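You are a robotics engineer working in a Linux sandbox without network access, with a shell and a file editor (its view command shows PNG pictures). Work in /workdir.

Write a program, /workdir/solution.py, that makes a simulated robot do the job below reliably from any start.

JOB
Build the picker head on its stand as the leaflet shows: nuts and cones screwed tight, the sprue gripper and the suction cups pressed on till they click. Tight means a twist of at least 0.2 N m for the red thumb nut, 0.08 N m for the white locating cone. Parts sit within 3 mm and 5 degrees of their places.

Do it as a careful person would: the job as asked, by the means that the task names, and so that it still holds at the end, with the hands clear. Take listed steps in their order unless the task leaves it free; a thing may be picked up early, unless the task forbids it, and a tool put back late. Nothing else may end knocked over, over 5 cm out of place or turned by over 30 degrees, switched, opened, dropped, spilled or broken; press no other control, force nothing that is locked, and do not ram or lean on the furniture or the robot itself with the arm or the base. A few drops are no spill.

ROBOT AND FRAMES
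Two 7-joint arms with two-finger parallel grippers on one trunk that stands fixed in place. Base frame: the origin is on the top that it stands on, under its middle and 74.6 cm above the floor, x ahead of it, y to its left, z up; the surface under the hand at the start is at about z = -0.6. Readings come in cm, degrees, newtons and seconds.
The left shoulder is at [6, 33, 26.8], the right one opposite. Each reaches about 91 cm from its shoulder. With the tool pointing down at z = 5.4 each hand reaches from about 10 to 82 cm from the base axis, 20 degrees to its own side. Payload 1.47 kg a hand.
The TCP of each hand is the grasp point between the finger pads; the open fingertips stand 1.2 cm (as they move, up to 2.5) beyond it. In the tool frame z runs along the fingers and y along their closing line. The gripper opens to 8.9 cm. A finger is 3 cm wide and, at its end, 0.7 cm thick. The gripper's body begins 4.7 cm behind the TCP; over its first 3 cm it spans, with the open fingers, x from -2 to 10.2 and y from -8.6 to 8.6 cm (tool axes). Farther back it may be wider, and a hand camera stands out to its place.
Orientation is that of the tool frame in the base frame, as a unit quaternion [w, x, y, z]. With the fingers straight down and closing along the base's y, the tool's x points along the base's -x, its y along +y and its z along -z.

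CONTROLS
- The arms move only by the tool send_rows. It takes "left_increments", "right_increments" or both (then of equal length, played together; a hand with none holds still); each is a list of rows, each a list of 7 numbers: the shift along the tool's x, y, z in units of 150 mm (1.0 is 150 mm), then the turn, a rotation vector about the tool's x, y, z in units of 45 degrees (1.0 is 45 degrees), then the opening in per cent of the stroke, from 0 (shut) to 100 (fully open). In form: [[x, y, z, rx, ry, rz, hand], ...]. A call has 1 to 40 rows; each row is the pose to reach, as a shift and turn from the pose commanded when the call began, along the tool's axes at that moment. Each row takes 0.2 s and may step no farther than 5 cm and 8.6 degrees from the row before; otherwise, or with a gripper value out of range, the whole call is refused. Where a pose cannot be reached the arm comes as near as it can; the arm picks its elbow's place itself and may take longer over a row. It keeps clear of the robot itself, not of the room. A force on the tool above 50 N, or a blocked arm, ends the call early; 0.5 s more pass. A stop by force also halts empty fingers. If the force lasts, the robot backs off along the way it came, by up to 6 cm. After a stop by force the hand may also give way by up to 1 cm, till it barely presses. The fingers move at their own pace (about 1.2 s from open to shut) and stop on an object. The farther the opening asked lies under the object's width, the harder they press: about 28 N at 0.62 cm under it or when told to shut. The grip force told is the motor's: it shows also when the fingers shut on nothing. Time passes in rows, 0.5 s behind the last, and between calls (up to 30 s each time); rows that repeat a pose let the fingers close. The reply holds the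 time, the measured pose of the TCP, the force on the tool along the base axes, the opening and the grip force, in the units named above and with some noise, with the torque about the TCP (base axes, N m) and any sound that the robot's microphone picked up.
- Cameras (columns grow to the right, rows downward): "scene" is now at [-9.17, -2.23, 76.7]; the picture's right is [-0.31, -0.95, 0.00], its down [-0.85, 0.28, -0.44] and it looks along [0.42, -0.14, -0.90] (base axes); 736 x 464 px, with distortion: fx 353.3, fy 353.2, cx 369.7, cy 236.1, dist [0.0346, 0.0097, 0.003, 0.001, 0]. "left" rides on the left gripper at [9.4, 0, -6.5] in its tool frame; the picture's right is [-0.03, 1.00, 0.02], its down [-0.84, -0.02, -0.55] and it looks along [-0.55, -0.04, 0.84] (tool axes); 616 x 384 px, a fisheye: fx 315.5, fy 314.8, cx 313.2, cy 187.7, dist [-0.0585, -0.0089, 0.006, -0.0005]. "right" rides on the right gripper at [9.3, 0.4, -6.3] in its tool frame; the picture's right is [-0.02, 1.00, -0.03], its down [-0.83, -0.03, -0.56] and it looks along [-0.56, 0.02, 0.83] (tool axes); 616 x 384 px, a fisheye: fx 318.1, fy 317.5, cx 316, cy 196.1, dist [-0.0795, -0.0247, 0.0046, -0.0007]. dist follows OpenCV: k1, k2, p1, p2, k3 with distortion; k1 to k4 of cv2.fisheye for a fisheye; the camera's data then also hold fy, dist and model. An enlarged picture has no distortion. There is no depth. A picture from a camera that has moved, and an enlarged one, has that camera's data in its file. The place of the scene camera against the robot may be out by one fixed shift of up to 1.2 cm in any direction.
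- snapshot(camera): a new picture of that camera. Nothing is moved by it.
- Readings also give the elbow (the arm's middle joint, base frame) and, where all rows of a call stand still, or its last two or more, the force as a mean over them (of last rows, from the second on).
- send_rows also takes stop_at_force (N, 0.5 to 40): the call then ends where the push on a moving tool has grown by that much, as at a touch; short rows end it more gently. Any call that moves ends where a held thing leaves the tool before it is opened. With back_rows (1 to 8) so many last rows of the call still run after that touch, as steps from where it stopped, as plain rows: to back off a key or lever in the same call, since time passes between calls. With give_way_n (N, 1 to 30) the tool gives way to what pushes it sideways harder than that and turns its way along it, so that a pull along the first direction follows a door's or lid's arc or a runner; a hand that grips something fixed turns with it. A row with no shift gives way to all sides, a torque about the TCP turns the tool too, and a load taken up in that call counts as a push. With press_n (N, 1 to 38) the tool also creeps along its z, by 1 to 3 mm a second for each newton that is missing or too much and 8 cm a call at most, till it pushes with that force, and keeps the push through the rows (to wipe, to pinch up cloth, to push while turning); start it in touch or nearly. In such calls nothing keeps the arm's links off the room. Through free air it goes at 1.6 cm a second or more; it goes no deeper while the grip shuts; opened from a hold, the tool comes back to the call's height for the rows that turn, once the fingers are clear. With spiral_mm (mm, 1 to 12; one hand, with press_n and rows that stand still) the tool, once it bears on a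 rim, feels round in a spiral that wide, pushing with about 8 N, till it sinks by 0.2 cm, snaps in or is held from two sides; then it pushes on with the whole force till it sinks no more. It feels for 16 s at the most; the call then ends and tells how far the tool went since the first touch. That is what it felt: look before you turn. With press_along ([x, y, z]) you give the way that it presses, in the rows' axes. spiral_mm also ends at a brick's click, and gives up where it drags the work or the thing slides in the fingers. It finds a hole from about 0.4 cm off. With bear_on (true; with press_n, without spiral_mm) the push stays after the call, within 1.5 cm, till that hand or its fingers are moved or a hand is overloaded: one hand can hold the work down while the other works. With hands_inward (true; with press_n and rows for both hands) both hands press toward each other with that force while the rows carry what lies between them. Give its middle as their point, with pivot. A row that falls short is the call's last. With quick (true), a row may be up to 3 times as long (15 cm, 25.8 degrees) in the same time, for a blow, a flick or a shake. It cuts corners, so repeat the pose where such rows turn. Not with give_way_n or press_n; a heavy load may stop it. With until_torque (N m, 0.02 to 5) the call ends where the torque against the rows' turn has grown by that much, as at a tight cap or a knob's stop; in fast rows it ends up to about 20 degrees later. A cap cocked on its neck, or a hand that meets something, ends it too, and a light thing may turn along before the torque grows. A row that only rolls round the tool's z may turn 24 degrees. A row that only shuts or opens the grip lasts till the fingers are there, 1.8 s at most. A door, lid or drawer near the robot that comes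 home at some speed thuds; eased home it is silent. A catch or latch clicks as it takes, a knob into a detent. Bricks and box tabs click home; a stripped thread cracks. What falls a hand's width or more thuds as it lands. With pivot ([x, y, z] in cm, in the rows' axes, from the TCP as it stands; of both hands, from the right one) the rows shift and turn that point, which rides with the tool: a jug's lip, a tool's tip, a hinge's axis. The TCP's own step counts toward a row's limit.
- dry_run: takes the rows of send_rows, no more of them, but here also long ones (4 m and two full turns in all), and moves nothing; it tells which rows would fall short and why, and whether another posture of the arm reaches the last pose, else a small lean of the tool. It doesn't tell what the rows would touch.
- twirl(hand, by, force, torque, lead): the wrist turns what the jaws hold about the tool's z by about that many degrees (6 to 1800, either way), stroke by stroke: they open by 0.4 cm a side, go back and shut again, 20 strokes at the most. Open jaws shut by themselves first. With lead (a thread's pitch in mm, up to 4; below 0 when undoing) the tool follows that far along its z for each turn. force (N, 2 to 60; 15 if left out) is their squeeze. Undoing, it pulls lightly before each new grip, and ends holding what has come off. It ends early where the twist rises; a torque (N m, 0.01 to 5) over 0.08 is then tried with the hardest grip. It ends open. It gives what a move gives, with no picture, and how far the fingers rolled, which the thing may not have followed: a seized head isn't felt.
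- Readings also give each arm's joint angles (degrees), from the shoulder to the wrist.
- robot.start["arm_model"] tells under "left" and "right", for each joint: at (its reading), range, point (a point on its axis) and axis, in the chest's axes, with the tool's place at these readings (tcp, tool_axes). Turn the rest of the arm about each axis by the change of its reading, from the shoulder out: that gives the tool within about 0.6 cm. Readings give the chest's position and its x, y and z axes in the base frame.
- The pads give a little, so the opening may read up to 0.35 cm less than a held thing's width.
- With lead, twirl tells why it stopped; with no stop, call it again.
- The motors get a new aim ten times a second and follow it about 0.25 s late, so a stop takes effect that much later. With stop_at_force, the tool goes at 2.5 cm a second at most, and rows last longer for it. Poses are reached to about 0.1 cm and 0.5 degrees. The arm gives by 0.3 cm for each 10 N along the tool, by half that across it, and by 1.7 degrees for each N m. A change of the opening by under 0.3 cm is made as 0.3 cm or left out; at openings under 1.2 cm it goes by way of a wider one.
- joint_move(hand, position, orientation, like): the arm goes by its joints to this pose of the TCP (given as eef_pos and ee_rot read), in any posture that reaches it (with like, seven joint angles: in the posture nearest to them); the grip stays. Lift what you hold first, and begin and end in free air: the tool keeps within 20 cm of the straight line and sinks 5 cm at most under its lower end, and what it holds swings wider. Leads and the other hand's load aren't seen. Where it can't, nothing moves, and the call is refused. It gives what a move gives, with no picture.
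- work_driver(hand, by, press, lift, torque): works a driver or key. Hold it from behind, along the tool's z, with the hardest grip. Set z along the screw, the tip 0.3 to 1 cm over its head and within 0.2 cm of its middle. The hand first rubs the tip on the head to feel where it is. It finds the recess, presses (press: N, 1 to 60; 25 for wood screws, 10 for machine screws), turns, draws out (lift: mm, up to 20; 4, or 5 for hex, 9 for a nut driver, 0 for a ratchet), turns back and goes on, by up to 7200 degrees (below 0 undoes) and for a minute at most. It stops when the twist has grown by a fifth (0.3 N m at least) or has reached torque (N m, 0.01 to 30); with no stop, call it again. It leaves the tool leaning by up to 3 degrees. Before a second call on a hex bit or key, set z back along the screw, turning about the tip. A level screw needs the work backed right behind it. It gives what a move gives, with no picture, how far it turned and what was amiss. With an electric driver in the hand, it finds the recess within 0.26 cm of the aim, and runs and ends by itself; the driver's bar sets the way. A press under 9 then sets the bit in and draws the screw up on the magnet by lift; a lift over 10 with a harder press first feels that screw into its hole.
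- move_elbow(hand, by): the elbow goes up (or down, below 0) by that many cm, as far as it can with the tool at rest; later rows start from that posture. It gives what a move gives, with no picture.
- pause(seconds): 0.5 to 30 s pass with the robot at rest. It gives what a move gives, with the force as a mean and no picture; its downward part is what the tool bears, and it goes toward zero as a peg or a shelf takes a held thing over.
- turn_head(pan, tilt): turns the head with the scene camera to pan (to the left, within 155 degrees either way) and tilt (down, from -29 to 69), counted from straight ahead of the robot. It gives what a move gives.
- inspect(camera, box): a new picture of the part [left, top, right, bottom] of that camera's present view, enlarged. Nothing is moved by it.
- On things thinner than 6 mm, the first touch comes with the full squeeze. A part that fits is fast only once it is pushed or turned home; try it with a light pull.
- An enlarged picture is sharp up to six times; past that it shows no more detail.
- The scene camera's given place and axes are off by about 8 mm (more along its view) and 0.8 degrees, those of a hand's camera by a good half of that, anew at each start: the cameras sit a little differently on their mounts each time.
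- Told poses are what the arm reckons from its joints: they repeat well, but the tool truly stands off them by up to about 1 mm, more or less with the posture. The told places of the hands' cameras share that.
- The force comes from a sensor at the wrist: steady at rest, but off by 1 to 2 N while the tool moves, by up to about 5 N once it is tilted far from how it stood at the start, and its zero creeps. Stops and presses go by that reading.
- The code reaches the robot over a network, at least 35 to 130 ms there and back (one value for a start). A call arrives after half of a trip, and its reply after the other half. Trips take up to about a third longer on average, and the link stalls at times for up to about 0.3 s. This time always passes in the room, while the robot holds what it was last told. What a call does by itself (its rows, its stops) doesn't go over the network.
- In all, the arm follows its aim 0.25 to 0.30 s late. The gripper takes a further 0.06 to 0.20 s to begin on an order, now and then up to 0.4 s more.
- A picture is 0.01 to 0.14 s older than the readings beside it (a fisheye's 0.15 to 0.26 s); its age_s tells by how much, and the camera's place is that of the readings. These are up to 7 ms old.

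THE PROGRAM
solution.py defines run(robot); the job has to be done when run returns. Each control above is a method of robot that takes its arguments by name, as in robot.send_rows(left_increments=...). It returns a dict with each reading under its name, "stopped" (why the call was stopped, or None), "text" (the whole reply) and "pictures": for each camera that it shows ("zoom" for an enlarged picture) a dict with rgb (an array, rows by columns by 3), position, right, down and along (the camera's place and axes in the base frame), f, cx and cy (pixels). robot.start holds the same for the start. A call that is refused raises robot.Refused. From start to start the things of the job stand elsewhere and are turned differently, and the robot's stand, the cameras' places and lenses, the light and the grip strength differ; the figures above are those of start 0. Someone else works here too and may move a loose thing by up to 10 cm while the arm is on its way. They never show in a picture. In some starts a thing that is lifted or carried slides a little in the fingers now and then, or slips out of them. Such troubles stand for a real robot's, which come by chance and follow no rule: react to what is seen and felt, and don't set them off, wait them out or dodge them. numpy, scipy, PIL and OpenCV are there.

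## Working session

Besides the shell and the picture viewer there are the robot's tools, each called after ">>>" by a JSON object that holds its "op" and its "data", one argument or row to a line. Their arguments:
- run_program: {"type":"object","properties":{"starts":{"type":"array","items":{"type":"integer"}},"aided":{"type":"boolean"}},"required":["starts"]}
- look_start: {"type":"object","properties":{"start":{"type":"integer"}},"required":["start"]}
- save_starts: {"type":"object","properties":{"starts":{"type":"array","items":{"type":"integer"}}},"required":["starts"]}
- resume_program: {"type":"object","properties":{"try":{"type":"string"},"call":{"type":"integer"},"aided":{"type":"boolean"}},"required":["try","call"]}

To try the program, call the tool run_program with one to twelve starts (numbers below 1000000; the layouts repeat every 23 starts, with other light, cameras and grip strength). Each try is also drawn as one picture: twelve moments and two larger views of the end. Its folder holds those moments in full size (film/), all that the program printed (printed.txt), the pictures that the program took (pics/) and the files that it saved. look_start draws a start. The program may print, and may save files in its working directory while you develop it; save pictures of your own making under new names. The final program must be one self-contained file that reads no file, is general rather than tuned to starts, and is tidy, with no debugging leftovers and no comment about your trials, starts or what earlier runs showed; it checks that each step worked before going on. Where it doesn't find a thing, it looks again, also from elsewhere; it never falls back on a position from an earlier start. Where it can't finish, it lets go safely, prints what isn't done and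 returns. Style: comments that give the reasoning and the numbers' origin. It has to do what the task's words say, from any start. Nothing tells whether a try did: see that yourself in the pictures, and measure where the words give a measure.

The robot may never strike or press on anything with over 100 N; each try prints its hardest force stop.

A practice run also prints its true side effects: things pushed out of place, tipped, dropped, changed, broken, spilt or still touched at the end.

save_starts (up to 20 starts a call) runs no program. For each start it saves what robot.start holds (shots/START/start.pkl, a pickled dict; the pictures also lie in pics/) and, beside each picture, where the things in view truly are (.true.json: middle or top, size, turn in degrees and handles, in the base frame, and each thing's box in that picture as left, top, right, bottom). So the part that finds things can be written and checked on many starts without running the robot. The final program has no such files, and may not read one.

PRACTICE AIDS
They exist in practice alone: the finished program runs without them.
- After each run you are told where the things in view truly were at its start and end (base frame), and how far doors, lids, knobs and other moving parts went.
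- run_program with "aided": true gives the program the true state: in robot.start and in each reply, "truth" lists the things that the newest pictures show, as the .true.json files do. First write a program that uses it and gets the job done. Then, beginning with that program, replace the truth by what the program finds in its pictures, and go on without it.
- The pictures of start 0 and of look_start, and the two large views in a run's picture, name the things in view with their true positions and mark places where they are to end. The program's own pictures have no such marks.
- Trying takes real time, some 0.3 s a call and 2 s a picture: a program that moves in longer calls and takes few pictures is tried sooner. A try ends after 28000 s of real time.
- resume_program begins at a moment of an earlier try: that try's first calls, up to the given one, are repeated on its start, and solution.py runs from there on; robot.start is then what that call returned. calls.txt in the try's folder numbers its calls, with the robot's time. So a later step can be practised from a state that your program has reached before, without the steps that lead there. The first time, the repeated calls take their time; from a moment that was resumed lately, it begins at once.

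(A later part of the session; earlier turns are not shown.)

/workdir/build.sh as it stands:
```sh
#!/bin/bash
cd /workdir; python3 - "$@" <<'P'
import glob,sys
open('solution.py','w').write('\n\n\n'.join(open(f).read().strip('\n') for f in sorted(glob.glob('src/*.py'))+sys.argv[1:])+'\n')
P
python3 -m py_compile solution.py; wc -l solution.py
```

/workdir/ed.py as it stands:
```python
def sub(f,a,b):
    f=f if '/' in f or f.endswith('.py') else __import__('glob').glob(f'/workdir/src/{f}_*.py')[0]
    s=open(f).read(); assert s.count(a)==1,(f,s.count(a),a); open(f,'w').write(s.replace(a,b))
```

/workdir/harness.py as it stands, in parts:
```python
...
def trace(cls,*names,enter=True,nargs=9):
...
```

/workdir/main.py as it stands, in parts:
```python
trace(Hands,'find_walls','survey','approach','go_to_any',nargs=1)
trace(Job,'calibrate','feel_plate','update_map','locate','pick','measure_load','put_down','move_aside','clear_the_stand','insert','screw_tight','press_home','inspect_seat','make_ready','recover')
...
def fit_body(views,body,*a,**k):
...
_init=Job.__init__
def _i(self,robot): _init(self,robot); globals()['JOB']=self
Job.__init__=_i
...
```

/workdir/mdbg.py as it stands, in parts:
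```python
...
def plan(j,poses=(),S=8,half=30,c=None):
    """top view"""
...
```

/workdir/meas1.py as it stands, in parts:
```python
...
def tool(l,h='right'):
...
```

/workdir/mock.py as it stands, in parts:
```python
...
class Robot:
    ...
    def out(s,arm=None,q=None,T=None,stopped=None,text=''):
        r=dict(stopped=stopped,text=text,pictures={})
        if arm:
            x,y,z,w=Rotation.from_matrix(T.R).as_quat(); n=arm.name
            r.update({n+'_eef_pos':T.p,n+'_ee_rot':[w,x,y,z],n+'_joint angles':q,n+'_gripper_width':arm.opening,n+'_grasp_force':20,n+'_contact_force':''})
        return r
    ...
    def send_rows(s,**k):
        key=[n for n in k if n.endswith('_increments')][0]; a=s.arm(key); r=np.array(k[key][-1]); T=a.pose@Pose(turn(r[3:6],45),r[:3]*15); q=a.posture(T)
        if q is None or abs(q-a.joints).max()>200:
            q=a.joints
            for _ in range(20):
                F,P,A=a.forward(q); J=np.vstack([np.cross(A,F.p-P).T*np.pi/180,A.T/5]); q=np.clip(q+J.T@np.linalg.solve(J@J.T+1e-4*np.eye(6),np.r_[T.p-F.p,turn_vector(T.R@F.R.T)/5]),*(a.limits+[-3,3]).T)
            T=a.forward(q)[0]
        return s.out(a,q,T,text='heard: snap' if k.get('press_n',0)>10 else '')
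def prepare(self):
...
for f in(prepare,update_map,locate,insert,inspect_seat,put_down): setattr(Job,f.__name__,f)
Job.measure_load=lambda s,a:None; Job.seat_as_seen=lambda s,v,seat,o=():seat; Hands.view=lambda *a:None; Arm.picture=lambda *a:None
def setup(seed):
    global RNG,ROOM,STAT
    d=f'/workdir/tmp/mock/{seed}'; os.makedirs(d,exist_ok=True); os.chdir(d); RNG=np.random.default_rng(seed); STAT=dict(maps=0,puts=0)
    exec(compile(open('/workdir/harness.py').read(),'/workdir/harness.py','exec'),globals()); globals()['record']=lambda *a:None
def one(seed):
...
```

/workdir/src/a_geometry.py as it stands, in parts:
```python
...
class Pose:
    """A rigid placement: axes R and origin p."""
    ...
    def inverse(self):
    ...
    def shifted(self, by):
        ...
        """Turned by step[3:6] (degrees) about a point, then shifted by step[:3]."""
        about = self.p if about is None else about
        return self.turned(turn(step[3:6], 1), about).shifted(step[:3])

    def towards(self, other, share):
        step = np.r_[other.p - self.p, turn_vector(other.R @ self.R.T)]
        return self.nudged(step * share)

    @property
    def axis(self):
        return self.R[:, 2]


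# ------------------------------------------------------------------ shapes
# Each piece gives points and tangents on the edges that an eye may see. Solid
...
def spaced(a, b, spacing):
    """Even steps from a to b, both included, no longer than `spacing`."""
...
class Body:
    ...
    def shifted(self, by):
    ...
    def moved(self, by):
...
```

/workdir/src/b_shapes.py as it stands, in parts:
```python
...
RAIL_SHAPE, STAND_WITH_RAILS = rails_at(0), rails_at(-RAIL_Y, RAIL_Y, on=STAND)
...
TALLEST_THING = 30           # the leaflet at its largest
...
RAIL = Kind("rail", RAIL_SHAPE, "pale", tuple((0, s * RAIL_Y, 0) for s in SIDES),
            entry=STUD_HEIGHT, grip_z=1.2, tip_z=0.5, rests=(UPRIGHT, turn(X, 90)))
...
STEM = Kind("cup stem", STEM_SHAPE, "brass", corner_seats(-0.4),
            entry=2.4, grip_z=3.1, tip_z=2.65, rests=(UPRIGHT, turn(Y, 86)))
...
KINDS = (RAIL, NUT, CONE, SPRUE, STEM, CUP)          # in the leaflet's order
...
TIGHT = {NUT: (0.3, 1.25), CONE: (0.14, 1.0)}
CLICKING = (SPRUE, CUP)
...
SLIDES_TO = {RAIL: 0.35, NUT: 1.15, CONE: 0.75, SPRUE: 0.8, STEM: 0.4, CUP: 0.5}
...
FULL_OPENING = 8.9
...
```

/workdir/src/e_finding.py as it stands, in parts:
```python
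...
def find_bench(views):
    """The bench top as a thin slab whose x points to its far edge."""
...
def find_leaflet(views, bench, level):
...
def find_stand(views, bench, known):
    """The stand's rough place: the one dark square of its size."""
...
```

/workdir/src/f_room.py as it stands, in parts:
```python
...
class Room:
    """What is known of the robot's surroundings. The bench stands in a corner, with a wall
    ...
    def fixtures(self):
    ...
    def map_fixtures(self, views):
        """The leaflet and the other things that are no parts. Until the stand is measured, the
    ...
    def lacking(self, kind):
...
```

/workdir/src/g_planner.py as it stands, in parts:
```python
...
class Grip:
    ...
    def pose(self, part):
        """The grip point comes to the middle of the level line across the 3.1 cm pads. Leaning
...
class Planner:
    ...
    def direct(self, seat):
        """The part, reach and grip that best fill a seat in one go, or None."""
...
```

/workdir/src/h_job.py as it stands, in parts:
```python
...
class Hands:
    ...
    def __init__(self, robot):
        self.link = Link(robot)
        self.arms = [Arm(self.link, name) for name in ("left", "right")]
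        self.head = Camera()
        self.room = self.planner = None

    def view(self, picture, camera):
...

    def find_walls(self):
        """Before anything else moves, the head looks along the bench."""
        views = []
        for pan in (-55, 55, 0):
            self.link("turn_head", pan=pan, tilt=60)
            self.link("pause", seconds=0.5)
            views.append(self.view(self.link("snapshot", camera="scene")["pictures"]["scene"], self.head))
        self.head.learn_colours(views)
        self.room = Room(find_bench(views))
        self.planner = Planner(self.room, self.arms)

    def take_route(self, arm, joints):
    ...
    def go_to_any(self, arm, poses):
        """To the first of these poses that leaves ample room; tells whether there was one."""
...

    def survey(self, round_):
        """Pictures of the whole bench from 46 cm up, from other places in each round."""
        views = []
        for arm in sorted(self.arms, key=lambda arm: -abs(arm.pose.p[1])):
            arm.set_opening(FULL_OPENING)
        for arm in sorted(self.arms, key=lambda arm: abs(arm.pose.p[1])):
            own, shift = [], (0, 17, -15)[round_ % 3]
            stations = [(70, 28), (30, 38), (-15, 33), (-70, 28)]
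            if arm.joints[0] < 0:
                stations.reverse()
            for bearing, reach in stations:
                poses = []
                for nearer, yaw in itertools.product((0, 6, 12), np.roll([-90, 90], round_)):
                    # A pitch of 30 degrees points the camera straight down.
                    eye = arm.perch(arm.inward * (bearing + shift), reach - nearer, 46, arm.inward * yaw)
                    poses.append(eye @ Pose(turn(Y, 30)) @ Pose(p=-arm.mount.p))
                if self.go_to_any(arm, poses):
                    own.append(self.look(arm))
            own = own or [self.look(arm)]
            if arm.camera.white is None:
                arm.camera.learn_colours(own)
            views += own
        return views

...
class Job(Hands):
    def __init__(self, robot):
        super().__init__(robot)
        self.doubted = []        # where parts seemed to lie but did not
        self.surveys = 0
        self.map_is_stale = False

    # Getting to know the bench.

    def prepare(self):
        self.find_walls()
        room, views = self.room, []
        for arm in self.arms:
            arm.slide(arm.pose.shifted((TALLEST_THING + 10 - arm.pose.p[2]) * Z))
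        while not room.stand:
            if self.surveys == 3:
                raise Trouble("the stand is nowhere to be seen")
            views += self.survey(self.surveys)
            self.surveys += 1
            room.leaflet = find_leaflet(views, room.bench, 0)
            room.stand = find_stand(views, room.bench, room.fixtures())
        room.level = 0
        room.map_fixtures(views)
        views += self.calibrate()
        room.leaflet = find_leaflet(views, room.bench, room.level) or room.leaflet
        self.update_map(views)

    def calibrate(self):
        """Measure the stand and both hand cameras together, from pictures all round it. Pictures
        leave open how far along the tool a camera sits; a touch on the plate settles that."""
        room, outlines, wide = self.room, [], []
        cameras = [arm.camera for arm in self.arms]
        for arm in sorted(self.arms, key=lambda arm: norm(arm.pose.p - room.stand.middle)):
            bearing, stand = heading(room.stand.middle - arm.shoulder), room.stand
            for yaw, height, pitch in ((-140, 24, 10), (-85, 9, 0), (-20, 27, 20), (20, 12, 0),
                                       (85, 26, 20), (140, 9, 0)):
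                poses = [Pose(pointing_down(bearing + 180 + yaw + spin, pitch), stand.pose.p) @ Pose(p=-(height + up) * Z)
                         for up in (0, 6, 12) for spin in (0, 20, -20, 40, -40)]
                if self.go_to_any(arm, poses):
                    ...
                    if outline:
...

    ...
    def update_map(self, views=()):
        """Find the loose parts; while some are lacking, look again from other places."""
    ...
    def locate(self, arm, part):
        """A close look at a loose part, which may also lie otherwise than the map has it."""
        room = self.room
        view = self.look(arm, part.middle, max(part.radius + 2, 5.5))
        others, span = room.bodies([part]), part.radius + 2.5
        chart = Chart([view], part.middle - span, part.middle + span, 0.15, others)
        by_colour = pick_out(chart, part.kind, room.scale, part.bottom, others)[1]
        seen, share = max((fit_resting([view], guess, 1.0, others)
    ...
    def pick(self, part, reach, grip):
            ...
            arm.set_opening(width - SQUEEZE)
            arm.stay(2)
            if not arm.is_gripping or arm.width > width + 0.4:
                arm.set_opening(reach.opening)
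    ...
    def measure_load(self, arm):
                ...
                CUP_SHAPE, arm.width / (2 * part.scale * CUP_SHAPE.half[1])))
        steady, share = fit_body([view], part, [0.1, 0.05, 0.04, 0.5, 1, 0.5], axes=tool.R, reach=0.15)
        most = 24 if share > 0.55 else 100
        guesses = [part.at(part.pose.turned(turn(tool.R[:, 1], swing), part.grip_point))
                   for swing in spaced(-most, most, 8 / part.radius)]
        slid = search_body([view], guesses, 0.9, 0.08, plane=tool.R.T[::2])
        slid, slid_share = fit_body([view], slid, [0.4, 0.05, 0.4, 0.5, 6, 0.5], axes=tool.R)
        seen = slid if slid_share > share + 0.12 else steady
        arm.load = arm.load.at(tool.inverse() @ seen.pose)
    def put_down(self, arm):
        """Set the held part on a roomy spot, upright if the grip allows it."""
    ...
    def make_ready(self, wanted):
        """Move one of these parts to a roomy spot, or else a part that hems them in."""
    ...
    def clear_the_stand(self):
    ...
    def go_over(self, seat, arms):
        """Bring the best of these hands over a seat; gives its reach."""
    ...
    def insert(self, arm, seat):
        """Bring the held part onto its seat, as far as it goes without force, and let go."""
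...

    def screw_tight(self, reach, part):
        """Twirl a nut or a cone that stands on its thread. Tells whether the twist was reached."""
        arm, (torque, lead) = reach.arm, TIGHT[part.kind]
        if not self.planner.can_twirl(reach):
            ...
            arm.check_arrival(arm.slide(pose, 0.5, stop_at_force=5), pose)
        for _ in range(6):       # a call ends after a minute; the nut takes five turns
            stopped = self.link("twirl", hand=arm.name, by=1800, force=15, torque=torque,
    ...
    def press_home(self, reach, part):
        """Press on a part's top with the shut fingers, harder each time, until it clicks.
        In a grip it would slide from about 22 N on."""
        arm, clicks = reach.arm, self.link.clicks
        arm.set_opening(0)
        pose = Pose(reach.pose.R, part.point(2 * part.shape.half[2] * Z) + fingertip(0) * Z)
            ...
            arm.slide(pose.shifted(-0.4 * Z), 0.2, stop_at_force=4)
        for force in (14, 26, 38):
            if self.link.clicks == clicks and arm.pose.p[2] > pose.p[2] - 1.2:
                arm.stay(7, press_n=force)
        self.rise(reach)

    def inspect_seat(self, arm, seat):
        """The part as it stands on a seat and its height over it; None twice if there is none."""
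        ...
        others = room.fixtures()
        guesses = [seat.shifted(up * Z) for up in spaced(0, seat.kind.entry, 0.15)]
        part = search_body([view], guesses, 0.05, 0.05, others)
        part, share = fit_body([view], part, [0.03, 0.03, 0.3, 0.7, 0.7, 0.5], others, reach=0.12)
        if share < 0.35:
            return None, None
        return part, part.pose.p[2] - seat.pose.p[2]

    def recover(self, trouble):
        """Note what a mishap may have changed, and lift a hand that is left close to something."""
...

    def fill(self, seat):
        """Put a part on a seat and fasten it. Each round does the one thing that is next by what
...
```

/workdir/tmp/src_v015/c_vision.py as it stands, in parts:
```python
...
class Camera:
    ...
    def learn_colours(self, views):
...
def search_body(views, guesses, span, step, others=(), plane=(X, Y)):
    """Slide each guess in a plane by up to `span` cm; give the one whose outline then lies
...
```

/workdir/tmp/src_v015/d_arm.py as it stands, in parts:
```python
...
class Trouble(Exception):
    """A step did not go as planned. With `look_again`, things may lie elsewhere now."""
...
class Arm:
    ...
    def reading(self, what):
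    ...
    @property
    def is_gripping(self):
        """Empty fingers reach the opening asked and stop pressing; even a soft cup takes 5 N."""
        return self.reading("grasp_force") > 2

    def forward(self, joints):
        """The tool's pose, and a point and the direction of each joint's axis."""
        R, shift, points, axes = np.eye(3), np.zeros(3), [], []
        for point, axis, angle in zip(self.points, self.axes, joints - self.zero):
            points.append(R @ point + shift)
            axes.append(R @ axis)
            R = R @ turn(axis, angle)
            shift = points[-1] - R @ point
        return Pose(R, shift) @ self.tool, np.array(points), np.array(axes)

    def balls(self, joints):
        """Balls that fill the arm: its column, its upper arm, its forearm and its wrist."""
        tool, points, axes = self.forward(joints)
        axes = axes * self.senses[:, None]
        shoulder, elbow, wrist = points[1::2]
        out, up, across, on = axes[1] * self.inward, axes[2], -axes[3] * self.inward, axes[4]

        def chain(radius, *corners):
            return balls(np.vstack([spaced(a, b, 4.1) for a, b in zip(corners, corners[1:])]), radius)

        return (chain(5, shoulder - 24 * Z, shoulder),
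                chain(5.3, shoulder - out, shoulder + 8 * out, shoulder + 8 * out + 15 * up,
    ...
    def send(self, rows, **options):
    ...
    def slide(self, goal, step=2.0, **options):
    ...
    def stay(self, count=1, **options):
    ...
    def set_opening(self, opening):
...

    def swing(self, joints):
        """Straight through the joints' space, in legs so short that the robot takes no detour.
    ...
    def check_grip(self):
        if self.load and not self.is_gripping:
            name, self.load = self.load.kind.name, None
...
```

```bash
cd /workdir && cat > tmp/e4.py <<'E'
from ed import sub
sub('d','''    @property
    def is_gripping(self):
        """Empty fingers reach the opening asked and stop pressing; even a soft cup takes 5 N."""
        return self.reading("grasp_force") > 2

''','')
sub('d','''    def swing(self, joints):''','''    def is_gripping(self):
        """Empty fingers reach the opening asked and stop pressing; even a soft cup takes 5 N.
        Rubber may spring back for a moment, so slack fingers get time to close again."""
        for _ in range(3):
            if self.reading("grasp_force") > 2:
                return True
            self.stay(2)
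        return False

    def bear_down(self, most):
        """Push by 3 to 5 N more at each step, till a click or a force. The loaded arm also gives
        sideways, by 2 mm for each 10 N. That would tip the work, so each step steers it back."""
        start, clicks, rows = self.pose, self.link.clicks, []
        for _ in range(24):
            rows += self.rows([Pose(start.R, [*start.p[:2], self.pose.p[2] - 0.15])])
            if self.send(rows[-1:])["stopped"]:
                return
            if (self.link.clicks > clicks or self.reading("contact_force")[2] > most
                    or self.pose.p[2] < start.p[2] - 1):
                break
        # Rows count from the pose commanded, not from the one reached: all steps are taken back.
        back = -np.sum(rows, 0)[:6]
        self.send([[*(share * back).tolist(), rows[0][6]] for share in (0.3, 0.6, 1)])

    def swing(self, joints):''')
sub('d','not self.is_gripping:','not self.is_gripping():')
sub('h','''            arm.stay(2)
            if not arm.is_gripping or''','''            for _ in range(4):
                if not arm.stay(2)["stopped"]:
                    break
            if not arm.is_gripping() or''')
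sub('h','''        steady, share = fit_body([view], part, [0.1, 0.05, 0.04, 0.5, 1, 0.5], axes=tool.R, reach=0.15)
        most = 24 if share > 0.55 else 100
''','''        steady = search_body([view], [part], 0.2, 0.04, plane=tool.R.T[:2])
        steady, share = fit_body([view], steady, [0.1, 0.05, 0.04, 0.5, 1, 0.5], (), tool.R, 0.1)
        part, most = (steady, 24) if share > 0.6 else (part, 100)
''')
sub('h','''[0.4, 0.05, 0.4, 0.5, 6, 0.5], axes=tool.R)
        seen = slid if slid_share > share + 0.12 else steady''','''[0.4, 0.1, 0.4, 0.5, 6, 0.5], (), tool.R)
        seen = slid if slid_share > max(share + 0.12, 0.5) else steady''')
sub('h','''        room = self.room
        stand, share = fit_body([view], room.stand, [0.12, 0.12, 0.08, 0.05, 0.05, 0.2],
                                [*room.built, *others])
        return seat.moved(stand.pose @ room.stand.pose.inverse()) if share > 0.3 else seat
''','''        stand, built = self.room.stand, self.room.built
        if seat.kind is not RAIL:
            stand, built = replace(stand, shape=STAND_WITH_RAILS), built[len(RAIL.seats):]
        seen, share = fit_body([view], stand, [0.12, 0.12, 0.08, 0.05, 0.05, 0.2], [*built, *others])
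        return seat.moved(seen.pose @ stand.pose.inverse()) if share > 0.3 else seat
''')
sub('h','''        """Press on a part's top with the shut fingers, harder each time, until it clicks.
        In a grip it would slide from about 22 N on."""
        arm, clicks = reach.arm, self.link.clicks
''','''        """Press on a part's top with the shut fingers. A catch takes up to 35 N, and in a grip
        the part would slide from about 22 N on."""
        arm = reach.arm
''')
sub('h','''        for force in (14, 26, 38):
            if self.link.clicks == clicks and arm.pose.p[2] > pose.p[2] - 1.2:
                arm.stay(7, press_n=force)
''','''        if arm.pose.p[2] < pose.p[2] + 0.6:         # or else they have met something else
            arm.bear_down(41)
''')
sub('h','''spaced(0, seat.kind.entry, 0.15)]
        part = search_body([view], guesses, 0.05, 0.05, others)
        part, share = fit_body([view], part, [0.03, 0.03, 0.3, 0.7, 0.7, 0.5], others, reach=0.12)
        if share < 0.35:
            return None, None
        return part, part.pose.p[2] - seat.pose.p[2]
''','''spaced(0, room.scale * seat.kind.entry, 0.1)]
        # From one picture, higher looks much like farther; so it is sought off its axis only last.
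        for aside, tilt in ((0.04, 0.7), (0.3, 4)):
            part = search_body([view], guesses, aside, 0.04, others)
            part, share = fit_body([view], part, [0.1, 0.1, 0.3, tilt, tilt, tilt], others,
                                   reach=0.04 + aside)
            if share > 0.4:
                return part, part.pose.p[2] - seat.pose.p[2]
        return None, None
''')
sub('h','''    def screw_tight(self, reach, part):
        """Twirl a nut or a cone that stands on its thread. Tells whether the twist was reached."""
''','''    def screw_tight(self, reach, part, is_cocked):
        """Twirl a nut or a cone that stands on its thread; one that has gone tight too high is
        first backed off. Tells whether the twist was reached."""
''')
sub('h','''        for _ in range(6):       # a call ends''','''        if is_cocked:
            self.link("twirl", hand=arm.name, by=-360, force=30, lead=-lead)
        for _ in range(6):       # a call ends''')
s=open('src/h_job.py').read()
a=s.index('    def fill(self, seat):')
s=s[:a]+'''    def fetch(self, seat):
        """Take up a part for a seat, if need be after setting it upright or into the open."""
        if self.map_is_stale:
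            self.update_map()
        if not self.room.built:
            self.clear_the_stand()
        for _ in range(4):
            if plan := self.planner.direct(seat):
                self.pick(*plan)
                return plan[1].arm
            self.make_ready([part for part in self.room.loose if part.kind is seat.kind])
        raise Trouble(f"no {seat.kind.name} could be made ready")

    def empty_the_hands(self):
        for arm in self.arms:
            if arm.load:
                self.put_down(arm)

    def fill(self, seat):
        """Put a part on a seat and fasten it. Each round does the one thing that is next by what
        has been seen, so that the work goes on from wherever a mishap has left it."""
        room, kind, clicks = self.room, seat.kind, self.link.clicks
        may_be_there = tight = False
        tolerance = 0.28         # just under the job's 3 mm
        for _ in range(16):
            try:
                self.empty_the_hands()
                if not may_be_there:
                    arm = self.fetch(seat)
                    may_be_there, tight, clicks = True, False, self.link.clicks
                    self.insert(arm, seat)
                reach = self.go_over(seat, self.arms)
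                part, height = self.inspect_seat(reach.arm, seat)
                is_fast = tight if kind in TIGHT else kind not in CLICKING or self.link.clicks > clicks
                if not part:
                    may_be_there = False
                    self.map_is_stale |= room.lacking(kind) > 0
                elif is_fast and height < tolerance:
                    return
                elif height > room.scale * SLIDES_TO[kind] + 0.25 or kind in (RAIL, STEM):
                    room.loose.append(part)          # it has caught, and is taken up anew
                    may_be_there = False
                elif kind in TIGHT:
                    # What goes tight at the same height twice over was only misjudged.
                    tolerance += 0.1 * tight
                    tight = self.screw_tight(reach, part, is_cocked=tight)
                else:
                    self.press_home(reach, part)
            except Trouble as trouble:
                self.recover(trouble)
                may_be_there |= not any(part.kind is kind for part in room.loose)
        raise Trouble(f"no {kind.name} could be mounted")

    def build(self):
        self.prepare()
        for kind in KINDS:
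            for place in kind.seats:
                seat = self.room.seat(kind, place)
                self.fill(seat)
                self.room.built.append(seat)

    def withdraw(self):
        """Set down what is still held, and take the hands well away from the work."""
        self.empty_the_hands()
        for arm in self.arms:
            arm.set_opening(FULL_OPENING)
            if arm.pose.p[2] < 25:
                self.go_to_any(arm, [arm.pose.shifted(up * Z) for up in (12, 6)])

    def persist(self, step):
        """Do a step, with two more tries after a mishap. Tells whether it went through."""
        for _ in range(3):
            try:
                step()
                return True
            except Trouble as trouble:
                self.recover(trouble)
        return False


def run(robot):
    job = Job(robot)
    try:
        job.build()
        print("The picker head is built.")
    except Trouble as trouble:
        names = [kind.name for kind in KINDS for _ in kind.seats][len(job.room.built):]
        print(f"Giving up: {trouble}. Not mounted: {', '.join(names)}.")
    job.persist(job.withdraw)
'''
a=s.index('    def prepare(self):'); b=s.index('    def calibrate(self):')
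s=s[:a]+'''    def prepare(self):
        room, views = self.room, []

        def find_and_measure():
            views.extend(self.survey())
            room.stand, room.leaflet = None, find_leaflet(views, room.bench, 0)
            room.stand = find_stand(views, room.bench, room.fixtures())
            if not room.stand:
                raise Trouble("the stand is nowhere to be seen")
            room.level = 0
            room.map_fixtures(views)
            views.extend(self.calibrate())
            room.leaflet = find_leaflet(views, room.bench, room.level) or room.leaflet
            self.update_map(views)

        for arm in self.arms:
            arm.slide(arm.pose.shifted((TALLEST_THING + 10 - arm.pose.p[2]) * Z))
        if not self.persist(find_and_measure):
            raise Trouble("the stand could not be measured")

'''+s[b:]
open('src/h_job.py','w').write(s)
sub('h','''        self.room = self.planner = None
''','''        self.surveys = 0
        self.room = Room(self.look_along_bench())
        self.planner = Planner(self.room, self.arms)
''')
sub('h','''    def find_walls(self):
        """Before anything else moves, the head looks along the bench."""''','''    def look_along_bench(self):
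        """Before an arm moves, the head finds the bench, and with it the walls."""''')
sub('h','''            views.append(self.view(self.link("snapshot", camera="scene")["pictures"]["scene"], self.head))
        self.head.learn_colours(views)
        self.room = Room(find_bench(views))
        self.planner = Planner(self.room, self.arms)
''','''            picture = self.link("snapshot", camera="scene")["pictures"]["scene"]
            views.append(self.view(picture, self.head))
        self.head.learn_colours(views)
        return find_bench(views)
''')
sub('h','''    def survey(self, round_):
        """Pictures of the whole bench from 46 cm up, from other places in each round."""
        views = []
''','''    def survey(self):
        """Pictures of the whole bench from 46 cm up, from other places in each round."""
        views, round_ = [], self.surveys
        self.surveys += 1
''')
sub('h','''        self.surveys = 0
        self.map_is_stale''','''        self.map_is_stale''')
sub('h','''                views += self.survey(self.surveys)
                self.surveys += 1
''','''                views += self.survey()
''')
sub('harness.py',"trace(Hands,'find_walls',","trace(Hands,'look_along_bench',")
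sub('main.py',"def _i(self,robot): _init(self,robot); globals()['JOB']=self","def _i(self,robot): globals()['JOB']=self; _init(self,robot)")
sub('mock.py',"Job.measure_load=lambda s,a:None;","Hands.look_along_bench=lambda s:ROOM.bench; Job.measure_load=lambda s,a:None;")
sub('mock.py',"text='heard: snap' if k.get('press_n',0)>10 else ''","text='heard: snap' if a.opening==0 else ''")
sub('mock.py',"n+'_contact_force':''","n+'_contact_force':[0,0,0]")
E
PYTHONPATH=. python3 tmp/e4.py && ./build.sh harness.py main.py && cat tmp/m1.txt && timeout 500 python3 mock.py 0
```

```text
Traceback (most recent call last):
  File "/workdir/tmp/e4.py", line 242, in <module>
    sub('harness.py',"trace(Hands,'find_walls',","trace(Hands,'look_along_bench',")
    ~~~^^^^^^^^^^^^^^^^^^^^^^^^^^^^^^^^^^^^^^^^^^^^^^^^^^^^^^^^^^^^^^^^^^^^^^^^^^^^
  File "/workdir/ed.py", line 3, in sub
    s=open(f).read(); assert s.count(a)==1,(f,s.count(a),a); open(f,'w').write(s.replace(a,b))
                             ^^^^^^^^^^^^^
AssertionError: ('harness.py', 0, "trace(Hands,'find_walls',")
```

```bash
cd /workdir && (echo "from ed import sub"; tail -5 tmp/e4.py | sed "s/'harness.py'/'main.py'/") > tmp/e5.py && PYTHONPATH=. python3 tmp/e5.py && ./build.sh harness.py main.py && cat tmp/m1.txt && timeout 500 python3 mock.py 0
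```

```text
2370 solution.py
5 built 15 86s 636 6 0 
100 built 5 77s 291 5 8 {'no part that is needed can be taken.': 8, 'too many troubles': 1}
102 built 15 107s 646 7 0 {'there is no clear way for the right arm.': 1}
0 built 15 104s 688 8 0 
```

>>> {"op": "run_program", "data": {
  "starts": [0,1,3,5,6,7,8,9],
  "aided": true
}}

```text
start 0: the program ran to its end; ended at 1990 s after 1026 calls; force stops 0; side effects: none; picture: runs/017_start0/film.png
truly, at the start (base frame, cm): aluminium rail middle [12.2, -12.2, 0.4], turned -62.0 degrees; aluminium rail middle [39.9, 1.8, 0.4], turned 99.0 degrees; brass cup stem middle [44.2, -32.7, 1.7], turned 104.0 degrees; brass cup stem middle [25.2, -52.1, 1.7], turned -31.0 degrees; brass cup stem middle [26.0, -38.4, 1.7], turned 128.0 degrees; brass cup stem middle [38.0, -29.2, 1.7], turned 24.0 degrees; red thumb nut middle [25.7, -26.3, 0.2], turned 30.0 degrees; white locating cone middle [37.6, -18.0, 0.4], turned 56.0 degrees; red thumb nut middle [16.0, -46.4, 0.2], turned 168.0 degrees; white locating cone middle [31.0, -2.9, 0.4], turned 62.0 degrees; blue suction cup middle [22.6, 14.0, 0.6], turned 105.0 degrees; blue suction cup middle [31.7, -28.3, 0.6], turned 29.0 degrees; blue suction cup middle [21.8, -8.9, 0.6], turned -5.0 degrees; blue suction cup middle [29.4, -42.8, 0.6], turned -91.0 degrees; sprue gripper middle [37.3, -56.9, 0.4], turned -48.0 degrees; leaflet middle [58.9, -7.8, 13.4], turned -96.0 degrees
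truly, at the end (base frame, cm): aluminium rail middle [32.6, -19.0, 4.8], turned -92.0 degrees; aluminium rail middle [23.0, -18.7, 4.8], turned 88.0 degrees; brass cup stem middle [32.9, -11.6, 5.7], turned 120.0 degrees; brass cup stem middle [23.3, -11.3, 5.7], turned 89.0 degrees; brass cup stem middle [22.7, -26.1, 5.7], turned -65.0 degrees; brass cup stem middle [32.4, -26.5, 5.7], turned -127.0 degrees; red thumb nut middle [32.6, -19.0, 6.6], turned -180.0 degrees; white locating cone middle [27.6, -23.3, 7.1], turned -122.0 degrees; red thumb nut middle [23.0, -18.7, 6.6], turned -131.0 degrees; white locating cone middle [28.0, -14.4, 7.1], turned 124.0 degrees; blue suction cup middle [32.4, -26.5, 8.4], turned 179.0 degrees; blue suction cup middle [22.7, -26.1, 8.4], turned 164.0 degrees; blue suction cup middle [23.3, -11.3, 8.4], turned -51.0 degrees; blue suction cup middle [32.9, -11.6, 8.4], turned -46.0 degrees; sprue gripper middle [27.8, -18.8, 6.4], turned 88.0 degrees; leaflet middle [58.9, -7.8, 13.4], turned -96.0 degrees
The picker head is built.

start 1: the program ran to its end; ended at 1827 s after 955 calls; force stops 0; side effects: none; picture: runs/017_start1/film.png
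truly, at the start (base frame, cm): aluminium rail middle [21.9, 6.2, 0.4], turned -109.0 degrees; aluminium rail middle [49.1, 11.1, 0.4], turned 166.0 degrees; brass cup stem middle [31.2, -32.5, 1.8], turned 77.0 degrees; brass cup stem middle [34.3, -45.2, 1.8], turned 149.0 degrees; brass cup stem middle [14.5, -41.5, 1.8], turned 171.0 degrees; brass cup stem middle [40.3, -16.4, 1.8], turned 96.0 degrees; red thumb nut middle [32.8, -39.5, 0.2], turned 39.0 degrees; white locating cone middle [31.6, 28.8, 0.4], turned -84.0 degrees; red thumb nut middle [16.4, -19.4, 0.2], turned -174.0 degrees; white locating cone middle [15.2, 25.5, 0.4], turned -129.0 degrees; blue suction cup middle [39.3, -49.2, 0.6], turned 171.0 degrees; blue suction cup middle [11.9, 18.3, 0.6], turned -27.0 degrees; blue suction cup middle [9.2, -13.9, 0.6], turned -27.0 degrees; blue suction cup middle [20.3, -28.6, 0.6], turned 146.0 degrees; sprue gripper middle [28.8, -28.0, 0.4], turned 13.0 degrees; leaflet middle [57.4, -18.1, 13.6], turned -78.0 degrees
truly, at the end (base frame, cm): aluminium rail middle [33.0, -13.7, 5.0], turned -86.0 degrees; aluminium rail middle [23.1, -14.4, 5.0], turned 94.0 degrees; brass cup stem middle [23.6, -22.0, 6.0], turned -162.0 degrees; brass cup stem middle [32.5, -6.0, 6.0], turned -136.0 degrees; brass cup stem middle [22.6, -6.7, 6.0], turned -141.0 degrees; brass cup stem middle [33.6, -21.4, 6.0], turned 51.0 degrees; red thumb nut middle [23.1, -14.4, 6.8], turned 13.0 degrees; white locating cone middle [28.4, -18.6, 7.4], turned 111.0 degrees; red thumb nut middle [33.1, -13.7, 6.8], turned 48.0 degrees; white locating cone middle [27.8, -9.4, 7.4], turned -83.0 degrees; blue suction cup middle [33.6, -21.4, 8.8], turned -9.0 degrees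; blue suction cup middle [23.6, -22.0, 8.8], turned -42.0 degrees; blue suction cup middle [32.5, -6.0, 8.8], turned -25.0 degrees; blue suction cup middle [22.6, -6.7, 8.8], turned 77.0 degrees; sprue gripper middle [28.1, -14.0, 6.6], turned 93.0 degrees; leaflet middle [57.4, -18.1, 13.6], turned -78.0 degrees
The picker head is built.

start 3: the program ran to its end; ended at 2337 s after 1209 calls; force stops 0; side effects: none; picture: runs/017_start3/film.png
truly, at the start (base frame, cm): aluminium rail middle [34.4, 3.9, 0.1], turned -109.0 degrees; aluminium rail middle [44.4, 0.5, 0.1], turned 103.0 degrees; brass cup stem middle [31.8, -62.5, 1.4], turned -140.0 degrees; brass cup stem middle [16.1, -8.2, 1.4], turned -161.0 degrees; brass cup stem middle [21.2, -35.5, 1.4], turned 77.0 degrees; brass cup stem middle [21.6, -42.3, 1.4], turned 96.0 degrees; red thumb nut middle [26.4, -7.8, -0.1], turned -118.0 degrees; white locating cone middle [25.4, -29.2, 0.1], turned 19.0 degrees; red thumb nut middle [38.6, -19.0, -0.1], turned -103.0 degrees; white locating cone middle [20.8, 18.5, 0.1], turned -145.0 degrees; blue suction cup middle [27.4, -47.3, 0.3], turned -11.0 degrees; blue suction cup middle [17.0, 9.3, 0.3], turned 174.0 degrees; blue suction cup middle [13.6, -18.6, 0.3], turned -134.0 degrees; blue suction cup middle [33.1, -56.2, 0.3], turned 94.0 degrees; sprue gripper middle [23.2, 5.7, 0.1], turned -89.0 degrees; stem rack middle [38.5, -38.9, 0.5], turned -87.0 degrees
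truly, at the end (base frame, cm): aluminium rail middle [30.9, -19.1, 4.3], turned -93.0 degrees; aluminium rail middle [21.6, -18.6, 4.3], turned 87.0 degrees; brass cup stem middle [31.2, -11.9, 5.3], turned -66.0 degrees; brass cup stem middle [30.5, -26.2, 5.3], turned 49.0 degrees; brass cup stem middle [21.2, -25.7, 5.3], turned -72.0 degrees; brass cup stem middle [22.0, -11.5, 5.3], turned -174.0 degrees; red thumb nut middle [21.6, -18.6, 6.1], turned -15.0 degrees; white locating cone middle [26.0, -23.1, 6.6], turned -44.0 degrees; red thumb nut middle [30.9, -19.1, 6.1], turned -16.0 degrees; white locating cone middle [26.4, -14.6, 6.6], turned -68.0 degrees; blue suction cup middle [22.0, -11.5, 7.9], turned 48.0 degrees; blue suction cup middle [21.2, -25.7, 7.9], turned -66.0 degrees; blue suction cup middle [30.5, -26.2, 7.9], turned -178.0 degrees; blue suction cup middle [31.2, -11.9, 7.9], turned 96.0 degrees; sprue gripper middle [26.2, -18.8, 5.9], turned -93.0 degrees; stem rack middle [38.5, -38.9, 0.5], turned -87.0 degrees
Trying again: the locating cone left the fingers.
Trying again: the fingers did not get the rail.
Trying again: the locating cone left the fingers.
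Trying again: the locating cone left the fingers.
Trying again: no part that is needed can be taken.
The picker head is built.

start 5: the program ran to its end; ended at 1953 s after 1060 calls; force stops 0; side effects: none; picture: runs/017_start5/film.png
truly, at the start (base frame, cm): aluminium rail middle [41.4, 17.8, 0.5], turned -99.0 degrees; aluminium rail middle [20.3, 17.9, 0.5], turned -75.0 degrees; brass cup stem middle [40.0, -21.9, 2.0], turned -10.0 degrees; brass cup stem middle [48.9, -46.5, 2.0], turned -177.0 degrees; brass cup stem middle [37.1, -17.1, 2.0], turned -79.0 degrees; brass cup stem middle [24.8, -49.4, 2.0], turned -27.0 degrees; red thumb nut middle [32.9, -62.4, 0.3], turned -152.0 degrees; white locating cone middle [38.7, -1.2, 0.5], turned -100.0 degrees; red thumb nut middle [14.1, -24.1, 0.3], turned 126.0 degrees; white locating cone middle [11.7, -16.1, 0.5], turned -14.0 degrees; blue suction cup middle [28.6, -6.9, 0.8], turned 20.0 degrees; blue suction cup middle [22.6, -33.9, 0.8], turned 155.0 degrees; blue suction cup middle [39.0, -10.0, 0.8], turned 55.0 degrees; blue suction cup middle [29.0, -39.4, 0.8], turned -50.0 degrees; sprue gripper middle [16.3, -42.0, 0.5], turned 178.0 degrees; leaflet middle [59.1, -17.3, 12.8], turned -99.0 degrees
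truly, at the end (base frame, cm): aluminium rail middle [32.0, -18.2, 5.2], turned -90.0 degrees; aluminium rail middle [21.7, -18.3, 5.2], turned 91.0 degrees; brass cup stem middle [21.8, -26.2, 6.2], turned 141.0 degrees; brass cup stem middle [31.9, -10.3, 6.2], turned 78.0 degrees; brass cup stem middle [31.9, -26.1, 6.2], turned 71.0 degrees; brass cup stem middle [21.7, -10.4, 6.2], turned -131.0 degrees; red thumb nut middle [32.0, -18.3, 7.1], turned 91.0 degrees; white locating cone middle [26.9, -23.0, 7.7], turned -125.0 degrees; red thumb nut middle [21.7, -18.3, 7.1], turned -134.0 degrees; white locating cone middle [26.8, -13.6, 7.7], turned -72.0 degrees; blue suction cup middle [31.9, -10.3, 9.1], turned -175.0 degrees; blue suction cup middle [21.8, -26.2, 9.1], turned -55.0 degrees; blue suction cup middle [31.9, -26.1, 9.1], turned 175.0 degrees; blue suction cup middle [21.7, -10.4, 9.1], turned 1.0 degrees; sprue gripper middle [26.8, -18.3, 6.9], turned -90.0 degrees; leaflet middle [59.1, -17.3, 12.8], turned -99.0 degrees
Trying again: the fingers did not get the suction cup.
The picker head is built.

start 6: the program ran to its end; ended at 2086 s after 1069 calls; force stops 0; side effects: none; picture: runs/017_start6/film.png
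truly, at the start (base frame, cm): aluminium rail middle [17.2, 21.5, 0.5], turned -26.0 degrees; aluminium rail middle [36.0, 18.9, 0.5], turned -97.0 degrees; brass cup stem middle [30.0, -21.9, 1.8], turned -8.0 degrees; brass cup stem middle [11.4, -0.5, 1.8], turned 18.0 degrees; brass cup stem middle [40.5, -12.9, 1.8], turned 128.0 degrees; brass cup stem middle [24.5, -33.1, 1.8], turned 5.0 degrees; red thumb nut middle [8.0, -22.3, 0.3], turned 96.0 degrees; white locating cone middle [28.8, -16.5, 0.5], turned -72.0 degrees; red thumb nut middle [31.5, -12.7, 0.3], turned -3.0 degrees; white locating cone middle [13.5, -7.1, 0.5], turned -22.0 degrees; blue suction cup middle [47.3, -44.0, 0.8], turned 100.0 degrees; blue suction cup middle [39.1, -1.8, 0.8], turned 138.0 degrees; blue suction cup middle [2.0, 20.7, 0.8], turned -9.0 degrees; blue suction cup middle [21.3, -15.6, 0.8], turned 23.0 degrees; sprue gripper middle [17.0, -24.1, 0.5], turned -70.0 degrees; leaflet middle [53.7, -1.4, 13.8], turned -81.0 degrees
truly, at the end (base frame, cm): aluminium rail middle [27.8, -6.7, 4.8], turned 96.0 degrees; aluminium rail middle [18.6, -7.7, 4.8], turned -84.0 degrees; brass cup stem middle [19.3, -14.7, 5.7], turned 129.0 degrees; brass cup stem middle [17.8, -0.6, 5.7], turned -16.0 degrees; brass cup stem middle [28.5, -13.9, 5.7], turned 85.0 degrees; brass cup stem middle [27.1, 0.4, 5.7], turned -25.0 degrees; red thumb nut middle [18.6, -7.7, 6.5], turned -143.0 degrees; white locating cone middle [22.8, -3.0, 7.0], turned -100.0 degrees; red thumb nut middle [27.8, -6.7, 6.5], turned -104.0 degrees; white locating cone middle [23.6, -11.4, 7.0], turned 138.0 degrees; blue suction cup middle [28.5, -13.9, 8.3], turned 11.0 degrees; blue suction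 cup middle [27.1, 0.4, 8.3], turned -178.0 degrees; blue suction cup middle [17.8, -0.6, 8.3], turned 64.0 degrees; blue suction cup middle [19.3, -14.7, 8.3], turned 68.0 degrees; sprue gripper middle [23.2, -7.2, 6.3], turned 96.0 degrees; leaflet middle [53.7, -1.4, 13.8], turned -81.0 degrees
Trying again: the cup stem needs another grip.
The picker head is built.

start 7: the program ran to its end; ended at 2377 s after 1281 calls; force stops 0; side effects: none; picture: runs/017_start7/film.png
truly, at the start (base frame, cm): aluminium rail middle [30.5, 4.9, 0.3], turned -101.0 degrees; aluminium rail middle [25.2, -11.2, 0.3], turned -2.0 degrees; brass cup stem middle [30.6, -32.9, 1.7], turned -12.0 degrees; brass cup stem middle [39.4, -28.3, 1.7], turned 140.0 degrees; brass cup stem middle [32.8, -51.6, 1.7], turned -174.0 degrees; brass cup stem middle [19.5, -42.4, 1.7], turned 172.0 degrees; red thumb nut middle [35.8, -43.7, 0.1], turned 107.0 degrees; white locating cone middle [39.6, 0.1, 0.3], turned 18.0 degrees; red thumb nut middle [24.2, -62.9, 0.1], turned -102.0 degrees; white locating cone middle [23.7, -3.3, 0.3], turned -124.0 degrees; blue suction cup middle [21.8, -49.5, 0.6], turned -166.0 degrees; blue suction cup middle [41.6, -18.6, 0.6], turned -125.0 degrees; blue suction cup middle [17.9, 21.9, 0.6], turned 65.0 degrees; blue suction cup middle [43.0, -26.2, 0.6], turned -178.0 degrees; sprue gripper middle [30.6, -64.7, 0.3], turned -89.0 degrees; leaflet middle [59.1, -23.4, 13.4], turned -87.0 degrees
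truly, at the end (base frame, cm): aluminium rail middle [32.9, -25.1, 4.8], turned -85.0 degrees; aluminium rail middle [23.2, -25.9, 4.8], turned -85.0 degrees; brass cup stem middle [33.5, -32.6, 5.7], turned -120.0 degrees; brass cup stem middle [22.6, -18.5, 5.7], turned -50.0 degrees; brass cup stem middle [32.2, -17.7, 5.7], turned 116.0 degrees; brass cup stem middle [23.9, -33.4, 5.7], turned -51.0 degrees; red thumb nut middle [23.2, -25.9, 6.6], turned 160.0 degrees; white locating cone middle [28.4, -30.0, 7.1], turned 170.0 degrees; red thumb nut middle [32.9, -25.1, 6.6], turned -8.0 degrees; white locating cone middle [27.7, -21.1, 7.1], turned -14.0 degrees; blue suction cup middle [22.6, -18.5, 8.4], turned 180.0 degrees; blue suction cup middle [33.5, -32.6, 8.4], turned -124.0 degrees; blue suction cup middle [32.2, -17.7, 8.4], turned 34.0 degrees; blue suction cup middle [23.9, -33.4, 8.4], turned -28.0 degrees; sprue gripper middle [28.1, -25.5, 6.4], turned 94.0 degrees; leaflet middle [59.1, -23.4, 13.4], turned -87.0 degrees
Trying again: the fingers met something on the way to the rail.
Trying again: the thumb nut left the fingers.
Trying again: the cup stem left the fingers.
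Trying again: the cup stem does not go onto its seat.
The picker head is built.

start 8: the program ran to its end; ended at 2228 s after 1111 calls; force stops 0; side effects: none; picture: runs/017_start8/film.png
truly, at the start (base frame, cm): aluminium rail middle [30.9, 1.8, 0.7], turned 47.0 degrees; aluminium rail middle [37.2, 19.7, 0.7], turned -56.0 degrees; brass cup stem middle [37.3, -12.4, 2.1], turned 31.0 degrees; brass cup stem middle [22.6, -49.3, 2.1], turned 54.0 degrees; brass cup stem middle [40.1, -33.3, 2.1], turned -81.0 degrees; brass cup stem middle [26.0, -57.3, 2.1], turned 54.0 degrees; red thumb nut middle [13.2, -22.7, 0.5], turned -156.0 degrees; white locating cone middle [35.1, -17.7, 0.7], turned -52.0 degrees; red thumb nut middle [24.3, -13.0, 0.5], turned -147.0 degrees; white locating cone middle [12.0, -13.0, 0.7], turned -152.0 degrees; blue suction cup middle [16.5, -30.0, 1.0], turned 65.0 degrees; blue suction cup middle [19.7, 14.5, 1.0], turned -81.0 degrees; blue suction cup middle [30.1, -31.7, 1.0], turned 114.0 degrees; blue suction cup middle [4.0, -48.7, 1.0], turned 166.0 degrees; sprue gripper middle [26.7, -41.9, 0.7], turned 173.0 degrees; leaflet middle [55.2, -12.7, 12.7], turned -87.0 degrees
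truly, at the end (base frame, cm): aluminium rail middle [28.7, -21.3, 5.3], turned 85.0 degrees; aluminium rail middle [18.7, -20.5, 5.3], turned -94.0 degrees; brass cup stem middle [28.1, -29.1, 6.3], turned -133.0 degrees; brass cup stem middle [19.4, -12.9, 6.3], turned 144.0 degrees; brass cup stem middle [29.3, -13.7, 6.3], turned -82.0 degrees; brass cup stem middle [18.1, -28.2, 6.3], turned -83.0 degrees; red thumb nut middle [18.7, -20.5, 7.2], turned -140.0 degrees; white locating cone middle [24.1, -16.4, 7.7], turned 106.0 degrees; red thumb nut middle [28.7, -21.3, 7.2], turned -56.0 degrees; white locating cone middle [23.4, -25.5, 7.7], turned 116.0 degrees; blue suction cup middle [28.1, -29.1, 9.1], turned -131.0 degrees; blue suction cup middle [18.1, -28.2, 9.1], turned 55.0 degrees; blue suction cup middle [29.3, -13.7, 9.1], turned 9.0 degrees; blue suction cup middle [19.4, -12.9, 9.1], turned -44.0 degrees; sprue gripper middle [23.7, -20.9, 7.0], turned 85.0 degrees; leaflet middle [55.2, -12.7, 12.7], turned -87.0 degrees
Trying again: the left arm was held up.
The picker head is built.

start 9: the program ran to its end; ended at 2180 s after 1169 calls; force stops 0; side effects: none; picture: runs/017_start9/film.png
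truly, at the start (base frame, cm): aluminium rail middle [37.4, -7.0, 0.4], turned -70.0 degrees; aluminium rail middle [36.7, 19.0, 0.4], turned -101.0 degrees; brass cup stem middle [6.0, -54.9, 1.8], turned 142.0 degrees; brass cup stem middle [17.3, -50.6, 1.8], turned -132.0 degrees; brass cup stem middle [24.6, -36.2, 1.8], turned -85.0 degrees; brass cup stem middle [25.4, -50.2, 1.8], turned -81.0 degrees; red thumb nut middle [41.3, -29.1, 0.2], turned 61.0 degrees; white locating cone middle [10.0, -21.5, 0.4], turned 99.0 degrees; red thumb nut middle [16.7, -37.5, 0.2], turned 138.0 degrees; white locating cone middle [32.6, -28.4, 0.4], turned -107.0 degrees; blue suction cup middle [23.3, -42.9, 0.7], turned -4.0 degrees; blue suction cup middle [9.8, 14.4, 0.7], turned -73.0 degrees; blue suction cup middle [47.4, -46.0, 0.7], turned 5.0 degrees; blue suction cup middle [15.9, -31.5, 0.7], turned -116.0 degrees; sprue gripper middle [6.9, 7.2, 0.4], turned 83.0 degrees; leaflet middle [56.7, -16.2, 13.6], turned -92.0 degrees
truly, at the end (base frame, cm): aluminium rail middle [19.2, -20.6, 4.9], turned -91.0 degrees; aluminium rail middle [29.0, -20.9, 4.9], turned -91.0 degrees; brass cup stem middle [19.0, -28.2, 5.9], turned -68.0 degrees; brass cup stem middle [19.3, -13.0, 5.9], turned -135.0 degrees; brass cup stem middle [28.8, -28.4, 5.9], turned 141.0 degrees; brass cup stem middle [29.2, -13.3, 5.9], turned -37.0 degrees; red thumb nut middle [29.0, -20.9, 6.8], turned -173.0 degrees; white locating cone middle [24.0, -25.2, 7.3], turned -36.0 degrees; red thumb nut middle [19.2, -20.6, 6.8], turned -108.0 degrees; white locating cone middle [24.2, -16.2, 7.3], turned -131.0 degrees; blue suction cup middle [19.3, -13.0, 8.7], turned -75.0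 degrees; blue suction cup middle [19.0, -28.2, 8.7], turned 32.0 degrees; blue suction cup middle [29.2, -13.3, 8.7], turned 40.0 degrees; blue suction cup middle [28.8, -28.4, 8.7], turned 3.0 degrees; sprue gripper middle [24.1, -20.7, 6.6], turned 89.0 degrees; leaflet middle [56.7, -16.2, 13.6], turned -92.0 degrees
Trying again: the fingers did not get the rail.
Trying again: the left arm was held up.
The picker head is built.
```

```bash
cd /workdir && cp -r src tmp/src_v017; cat tmp/m1.txt; df -h /workdir | tail -1; du -sh runs; cat lg.py; grep -n "TROUBLE" runs/017_start*/log.txt | cut -c1-150
```

```text
5 built 15 86s 636 6 0 
100 built 5 77s 291 5 8 {'no part that is needed can be taken.': 8, 'too many troubles': 1}
102 built 15 107s 646 7 0 {'there is no clear way for the right arm.': 1}
106 built 8 88s 877 27 0 {'Not finished: no cup stem could be mounted.': 1}
107 built 15 71s 620 7 0 
109 built 15 65s 653 7 0 
2 built 2 194s 84 1 0 {'there is no clear way for the right arm.': 8, 'too many troubles': 1}
101 built 15 83s 740 8 0 
/dev/vda        252G  5.4G   76G   7% /
3.1G	runs
"""lg.py RUN            -> troubles with context
   lg.py RUN a b [all]  -> calls a..b"""
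import sys,glob,re
for run in sorted(glob.glob(f'/workdir/runs/{sys.argv[1]}'+('' if '_' in sys.argv[1] else '*'))):
    L=open(run+'/log.txt').read().split('\n')
    def short(l):
        l=re.sub(r'stopped in row \d+ \(\w+ hand\): ','',l).replace('the force on the tool changed by as much as was asked','touch').replace("{'stop_at_force': ","{s")
        return re.sub(r'^ +',lambda m:' '*(len(m.group())//2),l).replace(', ',' ').replace("'",'')[:230]
    if len(sys.argv)==2:
        print('##',run[14:]); n=0
        for l in L:
            m=re.match(r' *\. (\d+)',l); n=int(m.group(1)) if m else n
            if 'TROUBLE' in l or 'REFUSED' in l or 'thud' in l or ('STOP' in l and not any(w in l for w in('as much as was asked','rose to the torque','sank and bears'))): print(n,short(l).strip())
        print('fills',[int(l.split()[-1]) for l in L if l.startswith('=== FILL')],'spirals',sum('spiral_mm' in l for l in L),'end',n)
    else:
        n=0
        for l in L:
            m=re.match(r' *\. (\d+)',l); n=int(m.group(1)) if m else n
            if int(sys.argv[2])<=n<=int(sys.argv[3]) and (len(sys.argv)>4 or not re.search(r'joint_move(?!.*STOP)|snapshot|inspect [LR]|dry_run . \d+$|go_to_any|< route . = \(',l)): print(short(l))
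runs/017_start3/log.txt:234:   ! pick TROUBLE the locating cone left the fingers
runs/017_start3/log.txt:419:! pick TROUBLE the fingers did not get the rail
runs/017_start3/log.txt:768: ! approach TROUBLE the locating cone left the fingers
runs/017_start3/log.txt:1007: ! approach TROUBLE the locating cone left the fingers
runs/017_start3/log.txt:1082:! make_ready TROUBLE no part that is needed can be taken
runs/017_start5/log.txt:1426:! pick TROUBLE the fingers did not get the suction cup
runs/017_start6/log.txt:1321:! pick TROUBLE the cup stem needs another grip
runs/017_start7/log.txt:255:! pick TROUBLE the fingers met something on the way to the rail
runs/017_start7/log.txt:532:   ! approach TROUBLE the thumb nut left the fingers
runs/017_start7/log.txt:1243: ! approach TROUBLE the cup stem left the fingers
runs/017_start7/log.txt:1475:! insert TROUBLE the cup stem does not go onto its seat
runs/017_start8/log.txt:562:! screw_tight TROUBLE the left arm was held up
runs/017_start9/log.txt:319:! pick TROUBLE the fingers did not get the rail
runs/017_start9/log.txt:691:   ! approach TROUBLE the left arm was held up
```

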